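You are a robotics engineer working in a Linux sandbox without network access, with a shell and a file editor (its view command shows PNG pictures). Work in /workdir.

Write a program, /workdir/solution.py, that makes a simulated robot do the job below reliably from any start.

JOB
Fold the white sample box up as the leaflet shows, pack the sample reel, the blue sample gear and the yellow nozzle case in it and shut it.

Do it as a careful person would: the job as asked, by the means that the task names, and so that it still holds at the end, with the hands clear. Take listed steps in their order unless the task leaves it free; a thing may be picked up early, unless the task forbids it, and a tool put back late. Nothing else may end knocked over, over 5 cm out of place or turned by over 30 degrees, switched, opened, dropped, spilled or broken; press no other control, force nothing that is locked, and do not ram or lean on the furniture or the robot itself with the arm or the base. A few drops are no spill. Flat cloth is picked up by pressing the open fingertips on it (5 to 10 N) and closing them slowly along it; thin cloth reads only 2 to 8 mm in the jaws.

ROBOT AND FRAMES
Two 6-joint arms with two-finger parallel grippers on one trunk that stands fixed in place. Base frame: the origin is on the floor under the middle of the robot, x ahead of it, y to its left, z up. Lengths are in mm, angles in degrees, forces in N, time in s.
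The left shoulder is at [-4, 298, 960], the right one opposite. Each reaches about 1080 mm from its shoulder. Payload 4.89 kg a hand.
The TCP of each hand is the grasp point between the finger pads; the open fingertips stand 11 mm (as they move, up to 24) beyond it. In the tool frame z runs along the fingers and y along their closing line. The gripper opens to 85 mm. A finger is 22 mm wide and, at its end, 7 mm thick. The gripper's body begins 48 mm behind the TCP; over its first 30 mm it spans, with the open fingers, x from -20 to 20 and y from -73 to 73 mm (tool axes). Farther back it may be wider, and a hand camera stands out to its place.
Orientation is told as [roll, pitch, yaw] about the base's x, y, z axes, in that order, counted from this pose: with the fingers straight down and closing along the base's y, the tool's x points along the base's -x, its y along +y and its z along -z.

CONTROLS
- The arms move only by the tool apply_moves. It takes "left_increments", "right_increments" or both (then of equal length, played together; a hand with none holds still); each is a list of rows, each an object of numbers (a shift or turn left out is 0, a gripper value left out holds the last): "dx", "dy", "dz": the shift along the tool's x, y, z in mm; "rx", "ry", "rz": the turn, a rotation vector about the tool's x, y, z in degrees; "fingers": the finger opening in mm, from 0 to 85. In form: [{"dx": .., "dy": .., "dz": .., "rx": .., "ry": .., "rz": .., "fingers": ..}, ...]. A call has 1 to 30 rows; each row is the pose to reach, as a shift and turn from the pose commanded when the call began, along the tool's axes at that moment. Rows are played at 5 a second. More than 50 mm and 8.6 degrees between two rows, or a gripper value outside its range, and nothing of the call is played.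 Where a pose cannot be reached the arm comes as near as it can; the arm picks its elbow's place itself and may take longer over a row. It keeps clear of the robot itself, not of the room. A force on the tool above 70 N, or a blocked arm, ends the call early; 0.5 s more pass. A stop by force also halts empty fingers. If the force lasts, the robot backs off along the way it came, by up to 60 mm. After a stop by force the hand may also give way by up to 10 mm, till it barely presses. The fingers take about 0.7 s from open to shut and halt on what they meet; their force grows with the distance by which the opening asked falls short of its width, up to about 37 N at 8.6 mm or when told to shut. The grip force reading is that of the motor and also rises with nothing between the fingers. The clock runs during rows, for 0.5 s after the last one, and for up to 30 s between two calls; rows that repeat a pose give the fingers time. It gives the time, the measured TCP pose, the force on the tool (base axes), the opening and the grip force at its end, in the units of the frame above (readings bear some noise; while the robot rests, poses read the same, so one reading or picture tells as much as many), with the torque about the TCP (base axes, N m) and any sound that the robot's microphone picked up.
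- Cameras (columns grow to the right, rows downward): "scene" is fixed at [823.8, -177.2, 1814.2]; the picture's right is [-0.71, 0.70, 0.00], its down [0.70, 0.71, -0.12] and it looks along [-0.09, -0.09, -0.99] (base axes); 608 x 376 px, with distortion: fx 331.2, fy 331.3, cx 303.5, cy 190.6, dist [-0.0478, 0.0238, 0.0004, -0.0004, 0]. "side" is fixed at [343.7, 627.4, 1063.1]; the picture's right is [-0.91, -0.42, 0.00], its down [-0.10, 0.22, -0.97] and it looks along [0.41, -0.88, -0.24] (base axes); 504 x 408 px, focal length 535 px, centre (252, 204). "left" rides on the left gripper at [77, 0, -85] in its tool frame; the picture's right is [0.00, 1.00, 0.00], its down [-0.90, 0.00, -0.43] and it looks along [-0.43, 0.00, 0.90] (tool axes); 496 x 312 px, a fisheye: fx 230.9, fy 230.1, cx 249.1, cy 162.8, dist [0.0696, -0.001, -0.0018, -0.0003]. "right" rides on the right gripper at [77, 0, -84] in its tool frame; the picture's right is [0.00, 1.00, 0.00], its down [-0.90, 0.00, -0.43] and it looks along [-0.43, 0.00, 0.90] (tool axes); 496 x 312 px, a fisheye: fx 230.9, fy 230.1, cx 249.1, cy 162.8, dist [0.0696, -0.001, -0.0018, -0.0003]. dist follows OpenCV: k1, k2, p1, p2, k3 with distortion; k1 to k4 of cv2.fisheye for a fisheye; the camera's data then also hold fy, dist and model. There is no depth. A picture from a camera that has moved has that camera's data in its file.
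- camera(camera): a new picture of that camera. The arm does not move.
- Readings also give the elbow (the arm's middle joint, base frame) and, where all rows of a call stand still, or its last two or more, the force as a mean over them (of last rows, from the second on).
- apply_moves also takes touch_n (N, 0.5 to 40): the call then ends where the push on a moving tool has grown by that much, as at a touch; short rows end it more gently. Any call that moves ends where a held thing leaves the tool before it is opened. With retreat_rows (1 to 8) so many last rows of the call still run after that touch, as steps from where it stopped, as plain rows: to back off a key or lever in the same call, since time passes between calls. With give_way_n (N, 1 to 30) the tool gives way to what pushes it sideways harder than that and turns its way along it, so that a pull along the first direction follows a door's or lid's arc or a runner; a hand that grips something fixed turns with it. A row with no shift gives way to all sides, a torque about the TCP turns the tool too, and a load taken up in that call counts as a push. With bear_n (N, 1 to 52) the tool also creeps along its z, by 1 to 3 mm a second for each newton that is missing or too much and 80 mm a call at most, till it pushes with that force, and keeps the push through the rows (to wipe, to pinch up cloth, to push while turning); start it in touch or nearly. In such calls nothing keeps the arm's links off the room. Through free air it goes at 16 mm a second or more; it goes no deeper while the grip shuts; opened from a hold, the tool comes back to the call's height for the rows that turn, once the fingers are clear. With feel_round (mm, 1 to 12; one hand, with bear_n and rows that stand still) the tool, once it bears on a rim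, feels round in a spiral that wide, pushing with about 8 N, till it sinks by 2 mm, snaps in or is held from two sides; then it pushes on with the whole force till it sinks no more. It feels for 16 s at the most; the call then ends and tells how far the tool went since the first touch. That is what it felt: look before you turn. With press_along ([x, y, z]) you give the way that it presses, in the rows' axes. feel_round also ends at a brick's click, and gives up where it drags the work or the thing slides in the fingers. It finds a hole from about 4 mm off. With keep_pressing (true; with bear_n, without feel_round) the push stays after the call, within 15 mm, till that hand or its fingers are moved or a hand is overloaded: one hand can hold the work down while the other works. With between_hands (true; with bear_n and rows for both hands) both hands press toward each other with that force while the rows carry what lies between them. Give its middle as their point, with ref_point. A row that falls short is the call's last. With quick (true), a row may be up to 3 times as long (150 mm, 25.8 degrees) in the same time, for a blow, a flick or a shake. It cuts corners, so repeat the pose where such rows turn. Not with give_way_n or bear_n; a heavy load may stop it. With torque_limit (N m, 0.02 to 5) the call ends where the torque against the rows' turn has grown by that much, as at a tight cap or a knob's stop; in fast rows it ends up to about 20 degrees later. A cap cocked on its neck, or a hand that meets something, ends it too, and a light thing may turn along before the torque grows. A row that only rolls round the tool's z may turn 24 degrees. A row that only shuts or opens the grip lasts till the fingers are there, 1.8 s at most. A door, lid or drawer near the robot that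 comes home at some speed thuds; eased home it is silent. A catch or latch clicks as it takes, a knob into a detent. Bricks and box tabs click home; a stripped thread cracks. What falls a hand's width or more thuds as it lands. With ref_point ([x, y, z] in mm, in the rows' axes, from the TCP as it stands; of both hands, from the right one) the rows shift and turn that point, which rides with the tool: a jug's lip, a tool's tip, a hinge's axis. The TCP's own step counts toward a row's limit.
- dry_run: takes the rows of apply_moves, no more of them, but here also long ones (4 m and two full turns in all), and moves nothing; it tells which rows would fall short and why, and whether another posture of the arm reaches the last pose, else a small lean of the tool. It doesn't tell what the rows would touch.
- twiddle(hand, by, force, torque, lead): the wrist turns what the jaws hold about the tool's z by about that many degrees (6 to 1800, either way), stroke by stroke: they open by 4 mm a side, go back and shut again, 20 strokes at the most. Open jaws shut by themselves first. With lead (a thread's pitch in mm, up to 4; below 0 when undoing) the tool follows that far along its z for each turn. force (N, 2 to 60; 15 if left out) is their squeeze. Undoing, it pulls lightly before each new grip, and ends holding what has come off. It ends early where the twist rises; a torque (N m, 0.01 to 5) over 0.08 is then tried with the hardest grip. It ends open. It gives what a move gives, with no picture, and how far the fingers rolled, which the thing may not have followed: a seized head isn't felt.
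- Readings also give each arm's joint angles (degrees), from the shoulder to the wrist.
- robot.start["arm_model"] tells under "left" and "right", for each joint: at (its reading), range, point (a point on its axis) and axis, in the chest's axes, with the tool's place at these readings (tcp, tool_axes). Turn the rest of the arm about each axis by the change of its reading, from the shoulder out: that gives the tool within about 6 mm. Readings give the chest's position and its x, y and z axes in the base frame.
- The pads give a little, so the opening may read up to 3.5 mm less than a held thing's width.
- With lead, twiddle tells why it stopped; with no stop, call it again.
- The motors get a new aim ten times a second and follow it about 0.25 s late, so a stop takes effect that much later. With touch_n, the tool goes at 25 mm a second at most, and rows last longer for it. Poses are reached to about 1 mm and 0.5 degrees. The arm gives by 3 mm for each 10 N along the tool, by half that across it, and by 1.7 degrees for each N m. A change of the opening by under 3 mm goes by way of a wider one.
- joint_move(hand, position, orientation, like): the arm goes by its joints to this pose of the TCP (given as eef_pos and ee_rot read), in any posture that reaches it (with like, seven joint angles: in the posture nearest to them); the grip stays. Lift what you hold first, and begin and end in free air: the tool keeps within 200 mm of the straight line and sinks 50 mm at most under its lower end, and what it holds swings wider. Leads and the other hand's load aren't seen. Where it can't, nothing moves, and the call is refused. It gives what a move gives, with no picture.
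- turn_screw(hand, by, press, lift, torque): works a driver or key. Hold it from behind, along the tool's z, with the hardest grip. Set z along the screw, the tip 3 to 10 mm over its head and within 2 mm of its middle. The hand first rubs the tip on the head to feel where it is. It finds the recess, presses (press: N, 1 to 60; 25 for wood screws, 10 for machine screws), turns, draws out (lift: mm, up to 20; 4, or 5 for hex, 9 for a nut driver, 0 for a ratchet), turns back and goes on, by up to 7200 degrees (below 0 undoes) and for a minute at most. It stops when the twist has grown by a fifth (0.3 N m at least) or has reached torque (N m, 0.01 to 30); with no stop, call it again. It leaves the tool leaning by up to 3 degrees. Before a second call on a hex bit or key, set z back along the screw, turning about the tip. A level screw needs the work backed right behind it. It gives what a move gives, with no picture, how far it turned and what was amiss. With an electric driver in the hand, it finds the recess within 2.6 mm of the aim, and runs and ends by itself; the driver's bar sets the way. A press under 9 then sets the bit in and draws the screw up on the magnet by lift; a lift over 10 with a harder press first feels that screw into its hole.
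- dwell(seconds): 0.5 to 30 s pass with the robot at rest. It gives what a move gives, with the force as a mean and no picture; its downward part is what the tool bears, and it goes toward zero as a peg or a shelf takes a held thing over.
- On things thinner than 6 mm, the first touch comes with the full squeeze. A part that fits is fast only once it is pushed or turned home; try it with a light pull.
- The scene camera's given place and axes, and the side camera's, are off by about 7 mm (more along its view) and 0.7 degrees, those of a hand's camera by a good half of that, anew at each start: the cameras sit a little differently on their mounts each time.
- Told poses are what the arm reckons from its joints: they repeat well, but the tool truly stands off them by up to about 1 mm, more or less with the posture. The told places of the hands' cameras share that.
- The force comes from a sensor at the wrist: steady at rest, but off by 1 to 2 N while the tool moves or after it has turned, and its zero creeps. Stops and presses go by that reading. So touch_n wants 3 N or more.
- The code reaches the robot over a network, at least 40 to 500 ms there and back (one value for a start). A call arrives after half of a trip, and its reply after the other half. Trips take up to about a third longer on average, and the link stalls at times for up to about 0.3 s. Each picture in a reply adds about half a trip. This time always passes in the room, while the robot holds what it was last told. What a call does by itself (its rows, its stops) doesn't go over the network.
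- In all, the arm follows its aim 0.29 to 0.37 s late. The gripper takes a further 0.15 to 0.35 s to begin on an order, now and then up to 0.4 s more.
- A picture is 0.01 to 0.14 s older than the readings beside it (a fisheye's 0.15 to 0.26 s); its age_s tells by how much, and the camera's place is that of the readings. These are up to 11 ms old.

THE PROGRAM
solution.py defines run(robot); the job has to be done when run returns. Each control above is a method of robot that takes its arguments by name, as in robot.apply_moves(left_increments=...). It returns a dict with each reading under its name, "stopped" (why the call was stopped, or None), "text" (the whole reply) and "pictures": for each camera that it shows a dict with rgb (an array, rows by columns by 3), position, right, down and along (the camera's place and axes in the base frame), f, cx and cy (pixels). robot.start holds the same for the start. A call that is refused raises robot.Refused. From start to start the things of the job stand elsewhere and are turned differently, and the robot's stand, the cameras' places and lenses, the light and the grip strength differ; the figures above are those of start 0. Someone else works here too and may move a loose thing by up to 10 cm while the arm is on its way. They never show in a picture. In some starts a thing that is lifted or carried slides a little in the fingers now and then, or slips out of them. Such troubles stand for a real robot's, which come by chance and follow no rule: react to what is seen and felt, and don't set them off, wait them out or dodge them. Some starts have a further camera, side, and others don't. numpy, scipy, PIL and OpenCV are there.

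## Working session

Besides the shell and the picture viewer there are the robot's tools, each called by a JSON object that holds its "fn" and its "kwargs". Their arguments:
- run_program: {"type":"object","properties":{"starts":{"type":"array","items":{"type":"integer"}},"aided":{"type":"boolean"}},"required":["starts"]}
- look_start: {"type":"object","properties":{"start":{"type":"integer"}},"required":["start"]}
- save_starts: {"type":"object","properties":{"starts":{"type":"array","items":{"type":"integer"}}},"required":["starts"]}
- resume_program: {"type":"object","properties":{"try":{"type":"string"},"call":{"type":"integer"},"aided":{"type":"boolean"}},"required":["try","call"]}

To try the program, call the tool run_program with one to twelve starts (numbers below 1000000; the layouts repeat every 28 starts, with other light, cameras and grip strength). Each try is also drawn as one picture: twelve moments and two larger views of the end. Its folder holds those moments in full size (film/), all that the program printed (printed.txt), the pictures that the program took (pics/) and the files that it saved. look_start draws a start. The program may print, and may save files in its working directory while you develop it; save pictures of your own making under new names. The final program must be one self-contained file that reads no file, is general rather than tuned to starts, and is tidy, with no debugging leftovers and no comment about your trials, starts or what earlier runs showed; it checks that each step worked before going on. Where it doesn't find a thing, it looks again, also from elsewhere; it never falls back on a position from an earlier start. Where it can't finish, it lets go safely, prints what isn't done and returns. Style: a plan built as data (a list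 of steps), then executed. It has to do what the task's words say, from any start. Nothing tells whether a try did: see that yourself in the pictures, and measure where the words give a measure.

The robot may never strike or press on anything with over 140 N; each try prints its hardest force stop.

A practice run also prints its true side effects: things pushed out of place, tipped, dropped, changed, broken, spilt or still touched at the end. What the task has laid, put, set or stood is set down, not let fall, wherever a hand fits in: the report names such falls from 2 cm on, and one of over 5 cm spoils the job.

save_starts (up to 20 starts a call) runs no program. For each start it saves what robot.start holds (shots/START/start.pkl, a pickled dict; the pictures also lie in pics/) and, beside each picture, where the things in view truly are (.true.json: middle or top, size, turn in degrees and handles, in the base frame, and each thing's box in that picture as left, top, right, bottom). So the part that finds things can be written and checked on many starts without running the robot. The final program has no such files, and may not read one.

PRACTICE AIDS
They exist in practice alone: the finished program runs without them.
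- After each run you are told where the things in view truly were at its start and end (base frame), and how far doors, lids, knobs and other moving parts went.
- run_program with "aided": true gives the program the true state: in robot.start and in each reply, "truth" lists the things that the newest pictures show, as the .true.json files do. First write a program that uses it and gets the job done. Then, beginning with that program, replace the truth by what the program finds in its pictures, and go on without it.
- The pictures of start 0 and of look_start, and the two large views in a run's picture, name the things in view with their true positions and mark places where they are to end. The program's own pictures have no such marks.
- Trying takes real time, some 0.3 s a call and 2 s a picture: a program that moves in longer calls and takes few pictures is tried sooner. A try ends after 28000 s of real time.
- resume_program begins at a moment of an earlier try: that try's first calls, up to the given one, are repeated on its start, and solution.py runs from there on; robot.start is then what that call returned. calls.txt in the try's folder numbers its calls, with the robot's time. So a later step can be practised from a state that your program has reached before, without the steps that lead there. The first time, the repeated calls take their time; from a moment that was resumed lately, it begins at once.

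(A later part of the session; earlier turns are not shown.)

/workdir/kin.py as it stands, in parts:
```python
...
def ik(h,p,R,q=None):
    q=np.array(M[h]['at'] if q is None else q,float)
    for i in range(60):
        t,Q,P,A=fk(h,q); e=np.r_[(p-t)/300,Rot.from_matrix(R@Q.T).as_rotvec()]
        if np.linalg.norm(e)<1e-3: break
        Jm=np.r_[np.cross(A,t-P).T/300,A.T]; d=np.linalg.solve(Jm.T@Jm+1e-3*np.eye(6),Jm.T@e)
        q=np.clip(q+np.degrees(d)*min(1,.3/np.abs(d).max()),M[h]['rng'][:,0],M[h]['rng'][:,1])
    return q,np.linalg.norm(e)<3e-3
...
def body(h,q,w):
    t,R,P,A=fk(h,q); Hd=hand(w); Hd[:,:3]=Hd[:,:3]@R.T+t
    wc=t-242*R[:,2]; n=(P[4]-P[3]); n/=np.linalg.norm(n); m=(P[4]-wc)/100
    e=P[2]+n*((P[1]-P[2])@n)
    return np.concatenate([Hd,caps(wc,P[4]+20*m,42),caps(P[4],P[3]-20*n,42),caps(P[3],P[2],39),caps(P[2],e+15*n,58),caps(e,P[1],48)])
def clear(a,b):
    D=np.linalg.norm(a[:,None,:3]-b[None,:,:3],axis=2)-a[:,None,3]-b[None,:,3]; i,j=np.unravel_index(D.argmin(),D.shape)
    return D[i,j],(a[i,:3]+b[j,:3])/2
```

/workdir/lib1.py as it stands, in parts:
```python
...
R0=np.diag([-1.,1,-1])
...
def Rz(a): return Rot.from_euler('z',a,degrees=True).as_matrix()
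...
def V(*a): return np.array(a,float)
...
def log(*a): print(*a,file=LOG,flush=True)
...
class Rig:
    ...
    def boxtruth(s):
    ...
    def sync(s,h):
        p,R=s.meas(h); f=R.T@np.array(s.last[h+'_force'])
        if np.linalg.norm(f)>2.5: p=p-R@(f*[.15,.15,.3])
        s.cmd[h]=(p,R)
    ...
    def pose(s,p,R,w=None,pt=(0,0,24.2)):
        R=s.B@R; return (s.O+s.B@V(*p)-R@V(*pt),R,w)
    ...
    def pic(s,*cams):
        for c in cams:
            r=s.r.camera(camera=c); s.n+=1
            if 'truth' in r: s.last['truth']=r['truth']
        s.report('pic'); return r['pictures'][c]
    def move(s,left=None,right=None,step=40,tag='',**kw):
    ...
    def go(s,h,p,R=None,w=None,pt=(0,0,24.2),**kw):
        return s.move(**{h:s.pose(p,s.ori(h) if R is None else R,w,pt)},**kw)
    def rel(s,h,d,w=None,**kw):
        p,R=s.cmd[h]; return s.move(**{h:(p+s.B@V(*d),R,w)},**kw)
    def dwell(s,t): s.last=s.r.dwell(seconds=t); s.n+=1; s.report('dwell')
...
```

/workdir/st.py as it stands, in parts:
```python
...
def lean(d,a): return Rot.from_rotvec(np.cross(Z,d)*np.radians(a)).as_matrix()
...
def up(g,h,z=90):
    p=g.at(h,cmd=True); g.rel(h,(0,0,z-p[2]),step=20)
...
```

```bash
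cd /workdir && cat > /tmp/c.py <<'E'
import sys; sys.path.insert(0,'/workdir')
import os; os.chdir('/tmp')
from st import *
import kin
def B(h,O,p,R,w,pt=(0,0,24.2)):
    q,ok=kin.ik(h,O+V(*p)-R@V(*pt),R); return kin.body(h,q,w),ok,q
for O in (V(520,0,740),V(640,0,740),V(760,0,740)):
  for lr in (0,15,25):
    for ll in (25,40):
      for xl in (20,45):
        a,o1,q1=B('right',O,(-40,-67,26),lean(-X,lr)@R0,8); b,o2,q2=B('left',O,(xl,-67,55),lean(Y,ll)@Rz(-90)@R0,0)
        d,p=kin.clear(a,b); print(O[0],lr,ll,xl,o1,o2,round(d),(p-O).round())
E
python3 /tmp/c.py; tail -8 runs/012_start12/calls.txt; cut -c1-300 runs/015_start12/log.txt
```

```text
520.0 0 25 20 True True -20 [-31. -38. 132.]
520.0 0 25 45 True True -9 [-17. -37. 135.]
520.0 0 40 20 True True -12 [-34. -13. 120.]
520.0 0 40 45 True True 5 [-17. -27. 129.]
520.0 15 25 20 True True -6 [-43. -37. 135.]
520.0 15 25 45 True True 12 [-19. -51. 140.]
520.0 15 40 20 True True 6 [-43. -27. 130.]
520.0 15 40 45 True True 25 [-31. -27. 130.]
520.0 25 25 20 True True 10 [-42. -51. 140.]
520.0 25 25 45 True True 25 [-29. -51. 140.]
520.0 25 40 20 True True 19 [-52. -27. 128.]
520.0 25 40 45 True True 41 [-40. -27. 128.]
640.0 0 25 20 True True -20 [-31. -38. 132.]
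640.0 0 25 45 True True -9 [-17. -37. 135.]
640.0 0 40 20 True True -12 [-34. -13. 120.]
640.0 0 40 45 True True 5 [-17. -27. 129.]
640.0 15 25 20 True True -6 [-43. -37. 135.]
640.0 15 25 45 True True 12 [-19. -51. 140.]
640.0 15 40 20 True True 7 [-43. -27. 130.]
640.0 15 40 45 True True 25 [-31. -27. 130.]
640.0 25 25 20 True True 10 [-42. -51. 140.]
640.0 25 25 45 True True 25 [-29. -51. 140.]
640.0 25 40 20 True True 19 [-53. -27. 128.]
640.0 25 40 45 True True 41 [-40. -27. 128.]
760.0 0 25 20 True True -20 [-31. -38. 132.]
760.0 0 25 45 True True -9 [-17. -37. 135.]
760.0 0 40 20 True True -12 [-34. -13. 120.]
760.0 0 40 45 True True 5 [-17. -27. 129.]
760.0 15 25 20 True True -6 [-43. -37. 135.]
760.0 15 25 45 True True 12 [-19. -51. 140.]
760.0 15 40 20 True True 6 [-43. -27. 130.]
760.0 15 40 45 True True 25 [-31. -27. 130.]
760.0 25 25 20 True True 10 [-42. -51. 140.]
760.0 25 25 45 True True 24 [-29. -51. 140.]
760.0 25 40 20 True True 19 [-53. -27. 128.]
760.0 25 40 45 True True 41 [-40. -27. 128.]
65 120.0 s camera
66 122.5 s apply_moves
67 123.9 s apply_moves
68 125.3 s apply_moves
69 126.9 s apply_moves
70 127.0 s camera
71 127.2 s camera
72 128.7 s apply_moves
box [644.1 -17.8 740. ] 3.69
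[1]  t=130.6 L [-1.1, 49.2, 5.4] F[-2.0, 0.7, 29.8] w41.6 R [-44.7, -67.3, 24.3] F[-2.4, -3.2, 0.8] w20.0 | LS=88 RS=88 LF=90 LB=-22 RB=-18 FW=90 WT=41 IW=123 BW=0 LID=-0 [644.0, -18.0, 741.0] 4.0 0
[2]  t=133.2 L [-1.0, 49.1, 5.4] F[-2.7, 0.3, 29.8] w41.6 R [-44.6, -67.3, 22.9] F[-1.9, -1.9, -3.4] w6.8 | LS=88 RS=88 LF=90 LB=-22 RB=-18 FW=90 WT=52 IW=125 BW=0 LID=-0 [644.0, -18.0, 741.0] 4.0 0
[3]  t=134.5 L [-3.1, 49.7, 11.1] F[-0.2, 1.1, -1.3] w40.0 R [-44.2, -67.7, 23.8] F[-2.8, -4.7, 0.5] w7.3 | LS=88 RS=88 LF=90 LB=-22 RB=-18 FW=90 WT=53 IW=125 [645.0, -19.0, 742.0] 4.0 0 stopped in row 1 (left hand): the held thing left the tool; the commanded pose is now the measured one
[4]  t=136.1 L [-2.8, 49.7, 79.1] F[-1.4, 0.1, -1.5] w40.0 R [-44.2, -67.7, 23.7] F[-3.6, -4.5, -0.1] w6.8 | LS=88 RS=88 LF=90 LB=-22 RB=-18 FW=90 WT=53 IW=125 [645.0, -19.0, 741.0] 4.0 0
[5]  t=137.7 L [45.2, -69.8, 76.4] F[-3.2, 8.6, -0.8] w0.0 R [-43.3, -70.0, 24.2] F[-1.1, -12.0, 0.6] w6.8 | LS=88 RS=88 LF=90 LB=-22 RB=-18 FW=90 WT=53 IW=125 [646.0, -21.0, 742.0] 3.0 0
[6]  t=139.0 L [45.6, -70.9, 71.9] F[0.6, -0.2, 0.1] w0.0 R [-43.9, -69.2, 23.5] F[-3.2, -4.6, 0.5] w6.8 | LS=88 RS=88 LF=90 LB=-22 RB=-18 FW=90 WT=53 IW=125 [646.0, -20.0, 741.0] 3.0 0 stopped in row 1 (left hand): the force on the tool changed by as much as was asked (hand on the other arm); t
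[7]  t=139.9 L [45.8, -71.6, 69.9] F[0.3, -0.5, 0.3] w0.0 R [-44.1, -69.3, 23.4] F[-3.6, -5.2, 0.7] w6.8 | LS=88 RS=88 LF=90 LB=-22 RB=-18 FW=90 WT=53 IW=125 [646.0, -21.0, 741.0] 3.0 0
[8]  t=140.9 L [45.8, -71.6, 67.9] F[1.0, -0.7, 0.6] w0.0 R [-44.1, -69.2, 23.5] F[-3.8, -4.7, 1.1] w6.8 | LS=88 RS=88 LF=90 LB=-22 RB=-18 FW=90 WT=53 IW=125 [646.0, -20.0, 741.0] 3.0 0
[9]  t=142.0 L [45.8, -71.5, 65.9] F[0.7, -0.4, 0.2] w0.0 R [-44.1, -69.2, 23.4] F[-3.7, -5.1, 1.2] w6.8 | LS=88 RS=88 LF=90 LB=-22 RB=-18 FW=90 WT=53 IW=125 [646.0, -20.0, 741.0] 3.0 0
[10]  t=142.9 L [45.7, -71.6, 63.7] F[-0.2, 0.2, -0.1] w0.0 R [-44.1, -69.2, 23.4] F[-3.7, -5.1, 0.8] w6.8 | LS=88 RS=88 LF=90 LB=-22 RB=-18 FW=90 WT=53 IW=125 [646.0, -20.0, 741.0] 3.0 0
[11]  t=143.9 L [45.9, -71.6, 61.8] F[0.9, -0.5, 0.2] w0.0 R [-44.1, -69.2, 23.4] F[-3.8, -4.9, 0.7] w6.8 | LS=88 RS=88 LF=90 LB=-22 RB=-18 FW=90 WT=53 IW=125 [646.0, -20.0, 741.0] 3.0 0
[12]  t=144.9 L [45.9, -71.7, 59.9] F[0.1, -0.0, -0.5] w0.0 R [-44.1, -69.2, 23.4] F[-3.7, -4.9, 0.5] w6.8 | LS=88 RS=88 LF=90 LB=-22 RB=-18 FW=90 WT=53 IW=125 [646.0, -20.0, 741.0] 3.0 0
[13]  t=145.9 L [45.2, -70.6, 57.7] F[0.7, -1.1, 0.3] w0.0 R [-44.1, -69.2, 23.4] F[-3.4, -4.6, 0.4] w6.8 | LS=88 RS=88 LF=90 LB=-22 RB=-18 FW=90 WT=53 IW=125 [646.0, -20.0, 741.0] 3.0 0
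[14]  t=146.9 L [45.3, -70.7, 57.3] F[0.2, -1.3, 3.0] w0.0 R [-44.0, -69.3, 23.3] F[-3.6, -4.4, -0.4] w6.8 | LS=88 RS=88 LF=90 LB=-22 RB=-18 FW=90 WT=53 IW=125 [646.0, -20.0, 741.0] 3.0 0
[16] pic t=146.9 L [45.3, -70.7, 57.3] F[0.2, -1.3, 3.0] w0.0 R [-44.0, -69.3, 23.3] F[-3.6, -4.4, -0.4] w6.8 | LS=88 RS=88 LF=90 RF=90 LB=-22 RB=-18 FW=90 WT=53 IW=125 [646.0, -20.0, 741.0] 3.0 0
[17]  t=148.3 L [46.1, -71.0, 95.7] F[2.4, 1.5, -0.2] w0.0 R [-43.9, -69.4, 23.5] F[-4.2, -5.7, 0.3] w6.8 | LS=88 RS=88 LF=90 RF=90 LB=-22 RB=-18 FW=90 WT=53 IW=125 [646.0, -21.0, 741.0] 3.0 0
[18]  t=149.9 L [45.5, -71.2, 95.9] F[2.7, 1.3, 0.8] w0.0 R [-44.3, -69.5, 23.8] F[-5.0, -5.7, 0.6] w39.7 | LS=87 RS=87 LF=89 RF=89 LB=-22 RB=-18 FW=88 WT=38 IW=100 [646.0, -29.0, 741.0] 3.0 0
[19] dwell t=152.6 L [45.5, -71.2, 95.9] F[2.6, 1.5, 0.7] w0.0 R [-44.3, -69.5, 23.8] F[-5.0, -5.4, 0.3] w39.7 | LS=87 RS=87 LF=89 RF=89 LB=-22 RB=-18 FW=88 WT=38 IW=100 [646.0, -29.0, 741.0] 3.0 0
[20]  t=154.5 L [45.5, -71.3, 95.7] F[-0.1, 0.2, -0.2] w0.0 R [-43.9, -69.9, 83.8] F[-3.1, -4.2, 0.0] w39.7 | LS=80 RS=79 LF=81 RF=82 LB=-22 RB=-18 FW=52 WT=29 IW=74 [645.0, -25.0, 741.0] 2.0 0
[21] dwell t=157.2 L [45.5, -71.3, 95.7] F[0.1, 0.1, 0.4] w0.0 R [-44.0, -70.0, 83.5] F[-3.5, -4.1, 0.0] w39.7 | LS=80 RS=79 LF=81 RF=82 LB=-22 RB=-18 FW=52 WT=29 IW=74 [645.0, -25.0, 741.0] 2.0 0
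[22] pic t=157.2 L [45.5, -71.3, 95.7] F[0.1, 0.1, 0.4] w0.0 R [-44.0, -70.0, 83.5] F[-3.5, -4.1, 0.0] w39.7 | LS=80 RS=79 LF=81 RF=82 LB=-22 RB=-18 FW=52 WT=29 IW=74 [645.0, -25.0, 741.0] 2.0 0
```

```bash
cd /workdir && cat > solution.py <<'E'
import sys,os
sys.path.insert(0,'/workdir')
from st import *
def run(robot):
    g=Rig(robot); g.boxtruth(); h='right'
    RR=lean(-X,18)@R0
    g.go(h,(-35,-67.3,26),RR,20,step=8)
    g.move(right=[g.pose((-35,-67.3,26),RR,8)]*5)
    g.rel('left',(0,0,20)); g.sync('left'); up(g,'left',100)
    g.go('left',(60,70,120),Rz(-90)@R0,0)
    RL=lean(X,10)@Rz(-180)@R0
    g.go('left',(60,70,120),RL,0)
    g.go('left',(35,-67,75),RL,0,pt=(11,0,24.2))
    g.rel('left',(0,0,-25),touch_n=4)
    for n in range(8):
        g.rel('left',(0,0,-2))
        if 'click' in g.last['text']: log(g.last['text']); log(list(g.last)); break
    g.pic('left','side')
    g.rel('left',(0,0,40))
    g.rel(h,(0,0,0),w=40); g.dwell(2)
    g.rel(h,(0,0,60),step=10); g.dwell(2);g.pic('right')
E
```

```text
(no output)
```

{"fn": "resume_program", "kwargs": {"try": "012_start12", "call": 72, "aided": true}}

```text
start 12: the program ran to its end; ended at 163 s after 24 calls; force stops 0; side effects: none; picture: runs/016_start12/film.png
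truly, at the start (base frame, mm): white sample box middle [642.0, -18.0, 741.0], turned 4.0 degrees; sample reel middle [638.0, -388.0, 749.0], turned 19.0 degrees; white sample box inside top [642.0, -16.0, 742.0], turned 4.0 degrees; blue sample gear middle [738.0, -288.0, 748.0], turned -67.0 degrees; yellow nozzle case middle [559.0, -415.0, 748.0], turned 78.0 degrees; white sample box left back ear middle [529.0, 71.0, 741.0], turned to 0.0 degrees (shut 90.0, open 0.0); white sample box left side middle [534.0, -24.0, 741.0], turned to -0.0 degrees (shut 90.0, open 0.0); white sample box back wall middle [635.0, 78.0, 741.0], turned to -0.0 degrees (shut 90.0, open 0.0); white sample box left lid wing middle [532.0, 168.0, 741.0], turned to 0.0 degrees (shut 90.0, open 0.0); white sample box lid middle [630.0, 171.0, 741.0], turned to 0.0 degrees (shut 90.0, open 0.0); white sample box left front ear middle [541.0, -121.0, 741.0], turned to -0.0 degrees (shut 90.0, open 0.0); white sample box front wall middle [648.0, -114.0, 741.0], turned to -0.0 degrees (shut 90.0, open 0.0); white sample box right back ear middle [743.0, 85.0, 741.0], turned to 0.0 degrees (shut 90.0, open 0.0); white sample box right side middle [749.0, -11.0, 741.0], turned to -0.0 degrees (shut 90.0, open 0.0); white sample box wall top middle [650.0, -142.0, 741.0], turned to -0.0 degrees (shut 90.0, open 0.0); white sample box right lid wing middle [727.0, 181.0, 741.0], turned to 0.0 degrees (shut 90.0, open 0.0)
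truly, at the end (base frame, mm): white sample box middle [644.0, -24.0, 741.0], turned 4.0 degrees; sample reel middle [638.0, -388.0, 749.0], turned 19.0 degrees; white sample box inside top [644.0, -23.0, 742.0], turned 4.0 degrees; blue sample gear middle [738.0, -288.0, 748.0], turned -67.0 degrees; yellow nozzle case middle [559.0, -415.0, 748.0], turned 78.0 degrees; white sample box inner wall middle [649.0, -102.0, 797.0], turned to 68.7 degrees (shut 90.0, open 0.0); white sample box wall top middle [651.0, -127.0, 785.0], turned to 37.6 degrees (shut 90.0, open 0.0); white sample box left front ear middle [593.0, -99.0, 771.0], turned to 82.0 degrees (shut 90.0, open 0.0); white sample box front wall middle [650.0, -110.0, 762.0], turned to 51.5 degrees (shut 90.0, open 0.0); white sample box left side middle [559.0, -30.0, 767.0], turned to 81.1 degrees (shut 90.0, open 0.0); white sample box right side middle [729.0, -18.0, 767.0], turned to 80.0 degrees (shut 90.0, open 0.0); white sample box left back ear middle [542.0, 62.0, 765.0], turned to -22.1 degrees (shut 90.0, open 0.0); white sample box right back ear middle [732.0, 76.0, 765.0], turned to -18.5 degrees (shut 90.0, open 0.0); white sample box back wall middle [637.0, 72.0, 741.0], turned to 0.0 degrees (shut 90.0, open 0.0); white sample box lid middle [631.0, 164.0, 741.0], turned to -0.0 degrees (shut 90.0, open 0.0); white sample box left lid wing middle [533.0, 161.0, 741.0], turned to 0.0 degrees (shut 90.0, open 0.0)
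truly, parts that move: white sample box left back ear turns from 90 (shut) to 0 (open) degrees: 0 at the start, -22.1 to 0 on the way, -22.1 at the end; white sample box left side turns from 90 (shut) to 0 (open) degrees: -0 at the start, -0 to 88.6 on the way, 81.1 at the end; white sample box back wall turns from 90 (shut) to 0 (open) degrees: -0 at the start, -1.3 to 0.5 on the way, 0 at the end; white sample box left lid wing turns from 90 (shut) to 0 (open) degrees: 0 at the start, 0 to 0 on the way, 0 at the end; white sample box lid turns from 90 (shut) to 0 (open) degrees: 0 at the start, -0.5 to 0.1 on the way, -0 at the end; white sample box left front ear turns from 90 (shut) to 0 (open) degrees: -0 at the start, -0 to 89.9 on the way, 82 at the end; white sample box front wall turns from 90 (shut) to 0 (open) degrees: -0 at the start, -0 to 90.5 on the way, 51.5 at the end; white sample box right back ear turns from 90 (shut) to 0 (open) degrees: 0 at the start, -18.5 to 0 on the way, -18.5 at the end
```

```bash
cd /workdir && ./ll 60 260
```

```text
/workdir/runs/016_start12/
box [644.1 -17.8 740. ] 3.69
[1]  t=130.6 L [-1.1, 49.2, 5.4] F[-1.8, 0.6, 29.6] w41.6 R [-35.2, -67.6, 25.6] F[-3.4, -3.0, -0.1] w20.0 | LS=88 RS=88 LF=90 LB=-22 RB=-18 FW=90 WT=42 IW=124 BW=0 LID=-0 [644.0, -18.0, 741.0] 4.0 0
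[2]  t=133.2 L [-1.0, 49.2, 5.4] F[-2.7, 0.2, 29.9] w41.6 R [-34.9, -66.6, 26.0] F[-2.8, -1.9, -3.1] w8.4 | LS=88 RS=88 LF=90 LB=-22 RB=-18 FW=90 WT=48 IW=127 BW=0 LID=-0 [644.0, -18.0, 741.0] 4.0 0
[3]  t=134.5 L [-3.1, 49.7, 11.1] F[-0.2, 1.0, -1.3] w40.0 R [-34.4, -67.4, 25.8] F[-2.8, -4.2, -0.3] w8.9 | LS=88 RS=88 LF=90 LB=-22 RB=-18 FW=90 WT=48 IW=125 [644.0, -19.0, 741.0] 4.0 0 stopped in row 1 (left hand): the held thing left the tool; the commande
[4]  t=136.3 L [-2.7, 49.7, 99.6] F[-1.6, 0.1, -1.7] w40.0 R [-34.4, -67.4, 25.7] F[-3.2, -4.5, -0.1] w8.9 | LS=88 RS=88 LF=90 LB=-22 RB=-18 FW=90 WT=49 IW=125 [644.0, -19.0, 741.0] 4.0 0
[5]  t=138.2 L [60.6, 70.1, 119.4] F[-0.1, 1.6, -0.4] w0.0 R [-34.4, -67.6, 25.8] F[-3.0, -4.2, -0.5] w8.9 | LS=88 RS=88 LF=90 LB=-22 RB=-18 FW=90 WT=49 IW=125 [644.0, -19.0, 741.0] 4.0 0
[6]  t=141.4 L [60.2, 69.7, 119.7] F[-0.1, 3.5, 0.7] w0.0 R [-34.4, -67.4, 25.7] F[-3.3, -4.7, 0.2] w8.9 | LS=88 RS=88 LF=90 LB=-22 RB=-18 FW=90 WT=49 IW=125 [644.0, -19.0, 741.0] 4.0 0
[7]  t=142.9 L [24.7, -67.0, 76.5] F[-1.0, 4.3, 0.7] w0.0 R [-34.4, -67.4, 25.7] F[-3.5, -4.4, 0.0] w8.9 | LS=88 RS=88 LF=90 LB=-22 RB=-18 FW=90 WT=49 IW=125 [644.0, -19.0, 741.0] 4.0 0
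[8]  t=144.8 L [24.5, -67.4, 58.6] F[0.9, -0.7, 0.5] w0.0 R [-34.5, -67.3, 25.7] F[-3.9, -5.1, 0.0] w8.9 | LS=88 RS=88 LF=90 LB=-22 RB=-18 FW=90 WT=49 IW=125 [644.0, -19.0, 741.0] 4.0 0 stopped in row 1 (left hand): TOUCH's line, as far along as th
[9]  t=145.8 L [24.5, -67.5, 58.4] F[0.2, -0.2, 3.8] w0.0 R [-34.5, -67.3, 25.7] F[-3.5, -4.9, -0.1] w8.9 | LS=88 RS=88 LF=90 LB=-22 RB=-18 FW=90 WT=49 IW=125 [644.0, -19.0, 741.0] 4.0 0
[10]  t=146.8 L [24.6, -67.7, 58.2] F[-0.5, -0.6, 8.0] w0.0 R [-34.4, -67.4, 25.7] F[-3.0, -4.9, -0.8] w8.9 | LS=88 RS=88 LF=90 LB=-22 RB=-18 FW=90 WT=50 IW=125 [644.0, -19.0, 741.0] 4.0 0
[11]  t=147.7 L [24.7, -67.2, 57.9] F[-0.5, -0.8, 11.5] w0.0 R [-34.4, -67.3, 25.7] F[-2.5, -4.7, -1.2] w8.9 | LS=88 RS=88 LF=90 LB=-22 RB=-18 FW=90 WT=50 IW=124 [644.0, -19.0, 741.0] 4.0 0
[12]  t=148.7 L [24.8, -67.7, 57.7] F[-2.6, 0.7, 16.3] w0.0 R [-34.4, -67.5, 25.7] F[-2.3, -5.6, -1.3] w8.9 | LS=88 RS=88 LF=90 LB=-22 RB=-18 FW=90 WT=53 IW=121 BW=-1 [644.0, -19.0, 742.0] 4.0 1
[13]  t=149.6 L [24.9, -67.5, 57.2] F[-3.8, 0.6, 17.5] w0.0 R [-34.3, -67.6, 25.7] F[-1.4, -6.0, -1.0] w8.9 | LS=88 RS=88 LF=90 LB=-22 RB=-18 FW=90 WT=62 IW=114 BW=-1 [644.0, -19.0, 742.0] 4.0 0
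[14]  t=150.6 L [24.9, -67.2, 56.0] F[-4.5, 2.5, 20.2] w0.0 R [-34.4, -67.7, 25.6] F[-0.7, -6.5, -1.8] w8.9 | LS=89 RS=89 LF=90 LB=-22 RB=-18 FW=90 WT=75 IW=101 BW=-1 [644.0, -19.0, 741.0] 4.0 0
[15]  t=151.6 L [24.9, -67.5, 56.0] F[-5.2, 3.5, 24.7] w0.0 R [-34.4, -67.8, 25.6] F[-1.2, -7.0, -2.1] w8.9 | LS=89 RS=89 LF=90 LB=-22 RB=-18 FW=90 WT=75 IW=101 BW=-1 [644.0, -19.0, 742.0] 4.0 1
[16]  t=152.6 L [24.9, -67.7, 56.0] F[-6.1, 4.5, 28.2] w0.0 R [-34.4, -67.9, 25.7] F[-0.7, -7.0, -2.2] w8.9 | LS=89 RS=89 LF=90 LB=-22 RB=-18 FW=90 WT=75 IW=101 BW=-1 [644.0, -19.0, 742.0] 4.0 1
[18] pic t=152.6 L [24.9, -67.7, 56.0] F[-6.1, 4.5, 28.2] w0.0 R [-34.4, -67.9, 25.7] F[-0.7, -7.0, -2.2] w8.9 | LS=89 RS=89 LF=90 LB=-22 RB=-18 FW=90 WT=75 IW=101 BW=-1 [644.0, -19.0, 742.0] 4.0 1
[19]  t=154.1 L [24.9, -67.2, 82.4] F[0.8, 0.0, 0.4] w0.0 R [-34.6, -67.1, 25.8] F[-3.1, -3.8, -0.5] w8.4 | LS=88 RS=88 LF=90 LB=-22 RB=-18 FW=90 WT=68 IW=108 [644.0, -18.0, 741.0] 4.0 0
[20]  t=155.7 L [24.8, -67.2, 82.3] F[0.7, -0.0, 0.0] w0.0 R [-34.5, -67.1, 25.9] F[-3.1, -3.5, 0.2] w40.5 | LS=87 RS=87 LF=89 LB=-22 RB=-18 FW=88 WT=49 IW=90 [645.0, -25.0, 741.0] 4.0 0
[21] dwell t=158.3 L [24.8, -67.2, 82.3] F[1.1, -0.2, 0.6] w0.0 R [-34.5, -67.2, 25.9] F[-3.1, -3.4, 0.1] w40.5 | LS=87 RS=87 LF=89 LB=-22 RB=-18 FW=88 WT=49 IW=90 [645.0, -25.0, 741.0] 4.0 0
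[22]  t=160.3 L [24.8, -67.2, 82.3] F[0.7, -0.8, 0.0] w0.0 R [-34.7, -67.4, 85.7] F[-3.2, -3.8, -0.6] w40.5 | LS=81 RS=80 LF=82 LB=-22 RB=-18 FW=52 WT=38 IW=69 [644.0, -24.0, 741.0] 4.0 0
[23] dwell t=162.9 L [24.8, -67.2, 82.3] F[0.9, -0.9, -0.3] w0.0 R [-34.6, -67.3, 85.6] F[-3.4, -3.9, -1.0] w40.5 | LS=81 RS=80 LF=82 LB=-22 RB=-18 FW=52 WT=38 IW=69 [644.0, -24.0, 741.0] 4.0 0
[24] pic t=162.9 L [24.8, -67.2, 82.3] F[0.9, -0.9, -0.3] w0.0 R [-34.6, -67.3, 85.6] F[-3.4, -3.9, -1.0] w40.5 | LS=81 RS=80 LF=82 LB=-22 RB=-18 FW=52 WT=38 IW=69 [644.0, -24.0, 741.0] 4.0 0
```

```bash
cd /workdir && cat > solution.py <<'E'
import sys,os
sys.path.insert(0,'/workdir')
from st import *
def run(robot):
    g=Rig(robot); g.boxtruth(); h='right'
    p,R=g.cmd['left']
    g.move(left=[(p,R,None)]*6,bear_n=25,keep_pressing=True,press_along=list(R.T@V(0,0,-1)),tag='hold')
    for w in (5,0):
        p,R=g.cmd[h]; g.move(right=[(p,R,w)]*4)
        if 'click' in g.last['text']: log(g.last['text']); log(list(g.last))
    g.pic('left','side')
    g.rel('left',(0,0,40))
    g.rel(h,(0,0,0),w=40); g.dwell(2)
    g.rel(h,(0,0,60),step=10); g.dwell(2);g.pic('right')
E
```

```text
(no output)
```

{"fn": "resume_program", "kwargs": {"try": "016_start12", "call": 87, "aided": true}}

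```text
start 12: the program ran to its end; ended at 169 s after 11 calls; force stops 0; side effects: none; picture: runs/017_start12/film.png
truly, at the start (base frame, mm): white sample box middle [642.0, -18.0, 741.0], turned 4.0 degrees; sample reel middle [638.0, -388.0, 749.0], turned 19.0 degrees; white sample box inside top [642.0, -16.0, 742.0], turned 4.0 degrees; blue sample gear middle [738.0, -288.0, 748.0], turned -67.0 degrees; yellow nozzle case middle [559.0, -415.0, 748.0], turned 78.0 degrees; white sample box left back ear middle [529.0, 71.0, 741.0], turned to 0.0 degrees (shut 90.0, open 0.0); white sample box left side middle [534.0, -24.0, 741.0], turned to -0.0 degrees (shut 90.0, open 0.0); white sample box back wall middle [635.0, 78.0, 741.0], turned to -0.0 degrees (shut 90.0, open 0.0); white sample box left lid wing middle [532.0, 168.0, 741.0], turned to 0.0 degrees (shut 90.0, open 0.0); white sample box lid middle [630.0, 171.0, 741.0], turned to 0.0 degrees (shut 90.0, open 0.0); white sample box left front ear middle [541.0, -121.0, 741.0], turned to -0.0 degrees (shut 90.0, open 0.0); white sample box front wall middle [648.0, -114.0, 741.0], turned to -0.0 degrees (shut 90.0, open 0.0); white sample box right back ear middle [743.0, 85.0, 741.0], turned to 0.0 degrees (shut 90.0, open 0.0); white sample box right side middle [749.0, -11.0, 741.0], turned to -0.0 degrees (shut 90.0, open 0.0); white sample box wall top middle [650.0, -142.0, 741.0], turned to -0.0 degrees (shut 90.0, open 0.0); white sample box right lid wing middle [727.0, 181.0, 741.0], turned to 0.0 degrees (shut 90.0, open 0.0)
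truly, at the end (base frame, mm): white sample box middle [645.0, -18.0, 741.0], turned 4.0 degrees; sample reel middle [638.0, -388.0, 749.0], turned 19.0 degrees; white sample box inside top [645.0, -17.0, 742.0], turned 4.0 degrees; blue sample gear middle [738.0, -288.0, 748.0], turned -67.0 degrees; yellow nozzle case middle [559.0, -415.0, 748.0], turned 78.0 degrees; white sample box wall top middle [649.0, -85.0, 795.0], turned to 75.5 degrees (shut 90.0, open 0.0); white sample box inner wall middle [649.0, -83.0, 769.0], turned to 103.5 degrees (shut 90.0, open 0.0); white sample box front wall middle [649.0, -88.0, 768.0], turned to 89.6 degrees (shut 90.0, open 0.0); white sample box left side middle [563.0, -23.0, 768.0], turned to 88.7 degrees (shut 90.0, open 0.0); white sample box right side middle [726.0, -13.0, 768.0], turned to 88.7 degrees (shut 90.0, open 0.0); white sample box left back ear middle [547.0, 70.0, 767.0], turned to -22.1 degrees (shut 90.0, open 0.0); white sample box right back ear middle [729.0, 82.0, 767.0], turned to -18.5 degrees (shut 90.0, open 0.0); white sample box back wall middle [639.0, 78.0, 741.0], turned to -0.1 degrees (shut 90.0, open 0.0); white sample box lid middle [633.0, 170.0, 741.0], turned to 0.1 degrees (shut 90.0, open 0.0); white sample box left lid wing middle [535.0, 168.0, 741.0], turned to -0.0 degrees (shut 90.0, open 0.0); white sample box right lid wing middle [730.0, 180.0, 741.0], turned to 0.0 degrees (shut 90.0, open 0.0)
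truly, parts that move: white sample box left back ear turns from 90 (shut) to 0 (open) degrees: 0 at the start, -22.1 to 0 on the way, -22.1 at the end; white sample box left side turns from 90 (shut) to 0 (open) degrees: -0 at the start, -0 to 89 on the way, 88.7 at the end; white sample box back wall turns from 90 (shut) to 0 (open) degrees: -0 at the start, -1.4 to 0.5 on the way, -0.1 at the end; white sample box left lid wing turns from 90 (shut) to 0 (open) degrees: 0 at the start, 0 to 0 on the way, -0 at the end; white sample box lid turns from 90 (shut) to 0 (open) degrees: 0 at the start, -0.5 to 0.1 on the way, 0.1 at the end; white sample box left front ear turns from 90 (shut) to 0 (open) degrees: -0 at the start, -0 to 89.9 on the way, 89.6 at the end; white sample box front wall turns from 90 (shut) to 0 (open) degrees: -0 at the start, -0 to 90.5 on the way, 89.6 at the end; white sample box right back ear turns from 90 (shut) to 0 (open) degrees: 0 at the start, -18.5 to 0 on the way, -18.5 at the end
```

```bash
cd /workdir && ./ll 60 290
```

```text
/workdir/runs/017_start12/
box [644.3 -18.5 740. ] 3.95
[1] hold t=153.6 L [24.4, -66.7, 56.1] F[-5.3, 3.8, 24.3] w0.0 R [-35.1, -67.2, 25.8] F[-1.0, -7.1, -1.8] w8.9 | LS=89 RS=89 LF=90 LB=-22 RB=-18 FW=90 WT=75 IW=101 BW=-1 [645.0, -19.0, 742.0] 4.0 1
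[2]  t=155.5 L [24.6, -66.4, 55.6] F[-6.1, 4.6, 25.7] w0.0 R [-34.9, -67.6, 25.8] F[0.5, -7.6, -0.3] w6.8 | LS=89 RS=89 LF=90 LB=-22 RB=-18 FW=90 WT=83 IW=98 BW=-1 [645.0, -18.0, 742.0] 4.0 1
[3]  t=157.5 L [24.7, -66.1, 55.6] F[-5.3, 5.0, 25.9] w0.0 R [-34.8, -67.4, 25.8] F[-0.1, -6.9, -0.4] w6.5 | LS=89 RS=89 LF=90 LB=-22 RB=-18 FW=90 WT=82 IW=98 BW=-1 [646.0, -18.0, 742.0] 3.0 1
[5] pic t=157.5 L [24.7, -66.1, 55.6] F[-5.3, 5.0, 25.9] w0.0 R [-34.8, -67.4, 25.8] F[-0.1, -6.9, -0.4] w6.5 | LS=89 RS=89 LF=90 LB=-22 RB=-18 FW=90 WT=82 IW=98 BW=-1 [646.0, -18.0, 742.0] 3.0 1
[6]  t=158.9 L [24.8, -66.3, 83.3] F[1.0, -0.6, -0.6] w0.0 R [-35.6, -66.4, 26.1] F[-3.6, -3.8, -0.6] w6.5 | LS=89 RS=89 LF=90 LB=-22 RB=-18 FW=90 WT=82 IW=98 [645.0, -18.0, 741.0] 4.0 0
[7]  t=161.4 L [24.2, -66.7, 83.6] F[0.6, -0.9, -0.3] w0.0 R [-35.6, -66.4, 26.0] F[-3.4, -4.2, -0.4] w40.5 | LS=89 RS=89 LF=90 LB=-22 RB=-18 FW=90 WT=76 IW=104 [645.0, -18.0, 741.0] 4.0 0
[8] dwell t=164.0 L [24.2, -66.7, 83.6] F[0.7, -0.7, -0.1] w0.0 R [-35.6, -66.4, 26.0] F[-3.5, -4.0, -0.8] w40.5 | LS=89 RS=89 LF=90 LB=-22 RB=-18 FW=90 WT=76 IW=104 [645.0, -18.0, 741.0] 4.0 0
[9]  t=166.1 L [24.2, -66.7, 83.6] F[1.4, -0.8, 0.2] w0.0 R [-35.7, -66.5, 86.2] F[-3.0, -4.0, -0.8] w40.5 | LS=89 RS=89 LF=90 LB=-22 RB=-18 FW=90 WT=76 IW=104 [645.0, -18.0, 741.0] 4.0 0
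[10] dwell t=168.8 L [24.2, -66.7, 83.6] F[0.7, -0.3, 0.1] w0.0 R [-35.6, -66.5, 86.1] F[-3.3, -3.8, -0.5] w40.5 | LS=89 RS=89 LF=90 LB=-22 RB=-18 FW=90 WT=76 IW=104 [645.0, -18.0, 741.0] 4.0 0
[11] pic t=168.8 L [24.2, -66.7, 83.6] F[0.7, -0.3, 0.1] w0.0 R [-35.6, -66.5, 86.1] F[-3.3, -3.8, -0.5] w40.5 | LS=89 RS=89 LB=-22 RB=-18 FW=90 WT=76 IW=104 [645.0, -18.0, 741.0] 4.0 0
```

```bash
cd /workdir
cat > solution.py <<'E'
import sys,os
sys.path.insert(0,'/workdir')
from st import *
def run(robot):
    g=Rig(robot); g.boxtruth(); h='right'
    g.rel(h,(-40,-60,40))
    for x in (35,-35,0):
        g.go('left',(x,-67,65),pt=(11,0,24.2))
        g.rel('left',(0,0,-25),touch_n=4)
        for n in range(5):
            g.rel('left',(0,0,-5))
            if 'click' in g.last['text']: log(g.last['text']); log(list(g.last))
        g.rel('left',(0,0,40)); g.sync('left')
    g.pic('right','left')
E
```

```text
(no output)
```

{"fn": "resume_program", "kwargs": {"try": "017_start12", "call": 97, "aided": true}}

```text
start 12: the program ran to its end; ended at 196 s after 27 calls; force stops 0; side effects: none; picture: runs/018_start12/film.png
truly, at the start (base frame, mm): white sample box middle [642.0, -18.0, 741.0], turned 4.0 degrees; sample reel middle [638.0, -388.0, 749.0], turned 19.0 degrees; white sample box inside top [642.0, -16.0, 742.0], turned 4.0 degrees; blue sample gear middle [738.0, -288.0, 748.0], turned -67.0 degrees; yellow nozzle case middle [559.0, -415.0, 748.0], turned 78.0 degrees; white sample box left back ear middle [529.0, 71.0, 741.0], turned to 0.0 degrees (shut 90.0, open 0.0); white sample box left side middle [534.0, -24.0, 741.0], turned to -0.0 degrees (shut 90.0, open 0.0); white sample box back wall middle [635.0,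 78.0, 741.0], turned to -0.0 degrees (shut 90.0, open 0.0); white sample box left lid wing middle [532.0, 168.0, 741.0], turned to 0.0 degrees (shut 90.0, open 0.0); white sample box lid middle [630.0, 171.0, 741.0], turned to 0.0 degrees (shut 90.0, open 0.0); white sample box left front ear middle [541.0, -121.0, 741.0], turned to -0.0 degrees (shut 90.0, open 0.0); white sample box front wall middle [648.0, -114.0, 741.0], turned to -0.0 degrees (shut 90.0, open 0.0); white sample box right back ear middle [743.0, 85.0, 741.0], turned to 0.0 degrees (shut 90.0, open 0.0); white sample box right side middle [749.0, -11.0, 741.0], turned to -0.0 degrees (shut 90.0, open 0.0); white sample box wall top middle [650.0, -142.0, 741.0], turned to -0.0 degrees (shut 90.0, open 0.0); white sample box right lid wing middle [727.0, 181.0, 741.0], turned to 0.0 degrees (shut 90.0, open 0.0)
truly, at the end (base frame, mm): white sample box middle [647.0, -20.0, 741.0], turned 3.0 degrees; sample reel middle [638.0, -388.0, 749.0], turned 19.0 degrees; white sample box inside top [647.0, -18.0, 742.0], turned 3.0 degrees; blue sample gear middle [738.0, -288.0, 748.0], turned -67.0 degrees; yellow nozzle case middle [559.0, -415.0, 748.0], turned 78.0 degrees; white sample box wall top middle [651.0, -87.0, 794.0], turned to 94.4 degrees (shut 90.0, open 0.0); white sample box front wall middle [651.0, -89.0, 768.0], turned to 89.5 degrees (shut 90.0, open 0.0); white sample box inner wall middle [651.0, -84.0, 768.0], turned to 84.8 degrees (shut 90.0, open 0.0); white sample box left side middle [566.0, -24.0, 768.0], turned to 89.7 degrees (shut 90.0, open 0.0); white sample box right side middle [728.0, -15.0, 768.0], turned to 89.7 degrees (shut 90.0, open 0.0); white sample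 box back wall middle [641.0, 77.0, 741.0], turned to -0.0 degrees (shut 90.0, open 0.0); white sample box left back ear middle [550.0, 68.0, 767.0], turned to -22.1 degrees (shut 90.0, open 0.0); white sample box right back ear middle [731.0, 80.0, 767.0], turned to -18.5 degrees (shut 90.0, open 0.0); white sample box lid middle [636.0, 169.0, 741.0], turned to 0.0 degrees (shut 90.0, open 0.0); white sample box left lid wing middle [538.0, 166.0, 741.0], turned to 0.0 degrees (shut 90.0, open 0.0); white sample box right lid wing middle [733.0, 178.0, 741.0], turned to 0.0 degrees (shut 90.0, open 0.0)
truly, parts that move: white sample box left back ear turns from 90 (shut) to 0 (open) degrees: 0 at the start, -22.1 to 0 on the way, -22.1 at the end; white sample box left side turns from 90 (shut) to 0 (open) degrees: -0 at the start, -0 to 89.7 on the way, 89.7 at the end; white sample box back wall turns from 90 (shut) to 0 (open) degrees: -0 at the start, -2 to -0 on the way, -0 at the end; white sample box left lid wing turns from 90 (shut) to 0 (open) degrees: 0 at the start, 0 to 0 on the way, 0 at the end; white sample box lid turns from 90 (shut) to 0 (open) degrees: 0 at the start, -0.6 to 0.1 on the way, 0 at the end; white sample box left front ear turns from 90 (shut) to 0 (open) degrees: -0 at the start, -0 to 89.6 on the way, 89.6 at the end; white sample box front wall turns from 90 (shut) to 0 (open) degrees: -0 at the start, -0 to 89.7 on the way, 89.5 at the end; white sample box right back ear turns from 90 (shut) to 0 (open) degrees: 0 at the start, -18.5 to 0 on the way, -18.5 at the end
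```

```bash
cd /workdir && ./ll 60 290 | sed 's/R \[.*| //'
```

```text
/workdir/runs/018_start12/
box [644.8 -17.9 740. ] 3.61
[1]  t=170.1 L [24.0, -66.9, 83.5] F[1.1, -1.1, 0.5] w0.0 LS=89 RS=89 LF=90 RF=90 LB=-22 RB=-18 FW=90 WT=76 IW=104 [645.0, -18.0, 741.0] 4.0 0
[2]  t=171.1 L [24.0, -67.2, 67.4] F[0.9, -1.3, 0.1] w0.0 LS=89 RS=89 LF=90 RF=90 LB=-22 RB=-18 FW=90 WT=76 IW=104 [645.0, -18.0, 741.0] 4.0 0
[3]  t=172.7 L [24.5, -67.0, 57.1] F[0.1, 1.0, 1.4] w0.0 LS=89 RS=89 LF=90 RF=90 LB=-22 RB=-18 FW=90 WT=77 IW=102 [645.0, -19.0, 741.0] 3.0 0 stopped in row 1 (left hand): TOUCH's line, as far along as th
[4]  t=173.6 L [24.5, -67.4, 56.6] F[-2.4, 1.1, 9.5] w0.0 LS=89 RS=89 LF=90 RF=90 LB=-22 RB=-18 FW=90 WT=77 IW=102 BW=-1 [645.0, -19.0, 742.0] 3.0 1
[5]  t=174.7 L [24.9, -68.2, 55.4] F[-2.8, 1.0, 16.3] w0.0 LS=89 RS=89 LF=90 RF=90 LB=-22 RB=-18 FW=90 WT=87 IW=92 BW=-2 LID=-0 [645.0, -19.0, 743.0] 3.0 2
[6]  t=175.7 L [25.0, -68.7, 55.0] F[-6.9, 0.6, 27.3] w0.0 LS=89 RS=89 LF=90 RF=90 LB=-22 RB=-18 FW=90 WT=89 IW=91 BW=-2 LID=-0 [645.0, -19.0, 743.0] 3.0 2 heard: click, click
time: 175.7
left_eef_pos: [678.1, -84.5, 818.9]
left_ee_rot: [0.4, -9.5, -176.3]
left_force: [-6.9, 0.2, 27.3]
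left_moment: [-0.07, -0.01, 0.0]
left_width: 0.0
left_grasp_force: 31.2
left_joint angles: [27.9, 55.0, 0.0, 54.7, 101.8, 84.6, -148.7]
left_elbow: [365.0, 251.0, 1204.0]
right_eef_pos: [569.7, -150.0, 889.9]
right_ee_rot: [0.1, -18.1, 3.6]
right_force: [-3.8, -4.2, 0.1]
right_moment: [0.56, -0.52, 0.17]
right_width: 40.5
right_grasp_force: 0.1
right_joint angles: [16.1, 16.5, 0.0, 118.7, 152.8, 93.8, 11.9]
right_elbow: [174.1, -380.1, 1368.0]
left joints allow a turn about the tool's z of: [20.0, -320.0]
chest position: [-1.0, 0.1, 960.0]
chest axes: [[1.0, 0.0, 0.0009], [0.0, 1.0, -0.0001], [-0.0009, 0.0001, 1.0]]
heard: click, click
['stopped', 'text', 'time', 'left_eef_pos', 'left_ee_rot', 'left_force', 'left_moment', 'left_width', 'left_grasp_force', 'left_joint angles', 'left_elbow', 'right_eef_pos', 'right_ee_rot', 'right_force', 'right_moment', 'right_width', 'right_grasp_force', 'right_joint angles', 'right_elbo
[7]  t=176.7 L [25.2, -70.3, 55.0] F[-8.0, 0.6, 35.0] w0.0 LS=89 RS=89 LF=90 RF=90 LB=-22 RB=-18 FW=90 WT=90 IW=90 BW=-2 LID=-1 [645.0, -19.0, 745.0] 3.0 4
[8]  t=177.7 L [25.7, -71.3, 54.7] F[-9.9, -0.3, 43.9] w0.0 LS=89 RS=89 LF=90 RF=90 LB=-22 RB=-18 FW=90 WT=92 IW=89 BW=-2 LID=-1 [646.0, -19.0, 747.0] 3.0 5
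[9]  t=178.8 L [24.5, -67.0, 71.7] F[-0.5, -0.6, 0.5] w0.0 LS=89 RS=89 LF=90 RF=90 LB=-22 RB=-18 FW=90 WT=91 IW=88 [646.0, -19.0, 741.0] 3.0 0
[10]  t=180.0 L [-45.4, -66.9, 67.0] F[0.9, -0.3, -0.2] w0.0 LS=89 RS=89 LF=90 RF=90 LB=-22 RB=-18 FW=90 WT=91 IW=88 [646.0, -19.0, 741.0] 3.0 0
[11]  t=181.2 L [-45.1, -66.9, 64.3] F[0.0, -0.8, 0.0] w0.0 LS=89 RS=89 LF=90 RF=90 LB=-22 RB=-18 FW=90 WT=91 IW=88 [646.0, -19.0, 741.0] 3.0 0 stopped in row 1 (left hand): the force on the tool changed by as much as was asked (hand on 
[12]  t=182.2 L [-45.3, -66.8, 59.6] F[-0.0, -0.3, 1.1] w0.0 LS=89 RS=89 LF=90 RF=90 LB=-22 RB=-18 FW=90 WT=91 IW=88 [646.0, -19.0, 741.0] 3.0 0
[13]  t=183.2 L [-45.7, -67.0, 56.0] F[-1.0, 0.2, 3.2] w0.0 LS=89 RS=89 LF=90 RF=90 LB=-22 RB=-18 FW=90 WT=91 IW=88 [646.0, -19.0, 741.0] 3.0 0
[14]  t=184.1 L [-45.5, -67.8, 55.5] F[-2.8, 1.0, 12.0] w0.0 LS=89 RS=89 LF=90 RF=90 LB=-22 RB=-18 FW=90 WT=91 IW=88 BW=-1 [646.0, -19.0, 742.0] 3.0 1
[15]  t=185.1 L [-45.4, -68.5, 55.2] F[-5.5, 0.8, 22.9] w0.0 LS=89 RS=89 LF=90 RF=90 LB=-22 RB=-18 FW=90 WT=91 IW=88 BW=-2 [646.0, -19.0, 742.0] 3.0 1
[16]  t=186.1 L [-45.6, -69.6, 54.9] F[-9.0, 0.2, 33.3] w0.0 LS=89 RS=89 LF=90 RF=90 LB=-22 RB=-18 FW=90 WT=92 IW=88 BW=-2 LID=-0 [646.0, -19.0, 744.0] 3.0 3
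[17]  t=187.0 L [-45.8, -66.7, 79.3] F[-0.7, -0.1, 0.5] w0.0 LS=89 RS=89 LF=90 RF=90 LB=-22 RB=-18 FW=90 WT=91 IW=88 [646.0, -19.0, 741.0] 3.0 0
[18]  t=188.0 L [-11.2, -67.5, 66.8] F[-0.9, 0.8, 0.6] w0.0 LS=89 RS=89 LF=90 RF=90 LB=-22 RB=-18 FW=90 WT=91 IW=88 [646.0, -19.0, 741.0] 3.0 0
[19]  t=189.6 L [-10.4, -67.6, 55.9] F[0.1, 0.1, 1.4] w0.0 LS=89 RS=89 LF=90 RF=90 LB=-22 RB=-18 FW=90 WT=91 IW=88 [646.0, -19.0, 741.0] 3.0 0 stopped in row 1 (left hand): TOUCH's line, as far along as th
[20]  t=190.6 L [-10.4, -68.1, 55.5] F[-1.9, 0.8, 8.9] w0.0 LS=89 RS=89 LF=90 RF=90 LB=-22 RB=-18 FW=90 WT=91 IW=88 BW=-1 [646.0, -19.0, 742.0] 3.0 1
[21]  t=191.6 L [-10.5, -69.4, 55.3] F[-3.7, 0.4, 17.6] w0.0 LS=89 RS=89 LF=90 RF=90 LB=-22 RB=-18 FW=90 WT=91 IW=88 BW=-2 LID=-0 [646.0, -19.0, 743.0] 3.0 2
[22]  t=192.6 L [-10.4, -69.2, 55.0] F[-5.8, 0.2, 28.3] w0.0 LS=89 RS=89 LF=90 RF=90 LB=-22 RB=-18 FW=90 WT=92 IW=88 BW=-2 LID=-0 [647.0, -19.0, 743.0] 3.0 2
[23]  t=193.6 L [-10.1, -70.9, 54.8] F[-9.1, -0.4, 37.9] w0.0 LS=89 RS=89 LF=90 RF=90 LB=-22 RB=-18 FW=90 WT=93 IW=87 BW=-2 LID=-1 [647.0, -20.0, 745.0] 3.0 4
[24]  t=194.6 L [-9.7, -71.7, 54.5] F[-9.3, -1.2, 47.3] w0.0 LS=90 RS=90 LF=90 RF=90 LB=-22 RB=-18 FW=90 WT=95 IW=85 BW=-2 LID=-1 [647.0, -20.0, 747.0] 4.0 5
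[25]  t=195.7 L [-10.6, -67.3, 71.0] F[0.9, -1.1, 0.5] w0.0 LS=90 RS=90 LF=90 RF=90 LB=-22 RB=-18 FW=90 WT=94 IW=85 [647.0, -20.0, 741.0] 3.0 0
[27] pic t=195.7 L [-10.6, -67.3, 71.0] F[0.9, -1.1, 0.5] w0.0 LS=90 RS=90 LB=-22 RB=-18 FW=90 WT=94 IW=85 [647.0, -20.0, 741.0] 3.0 0
```

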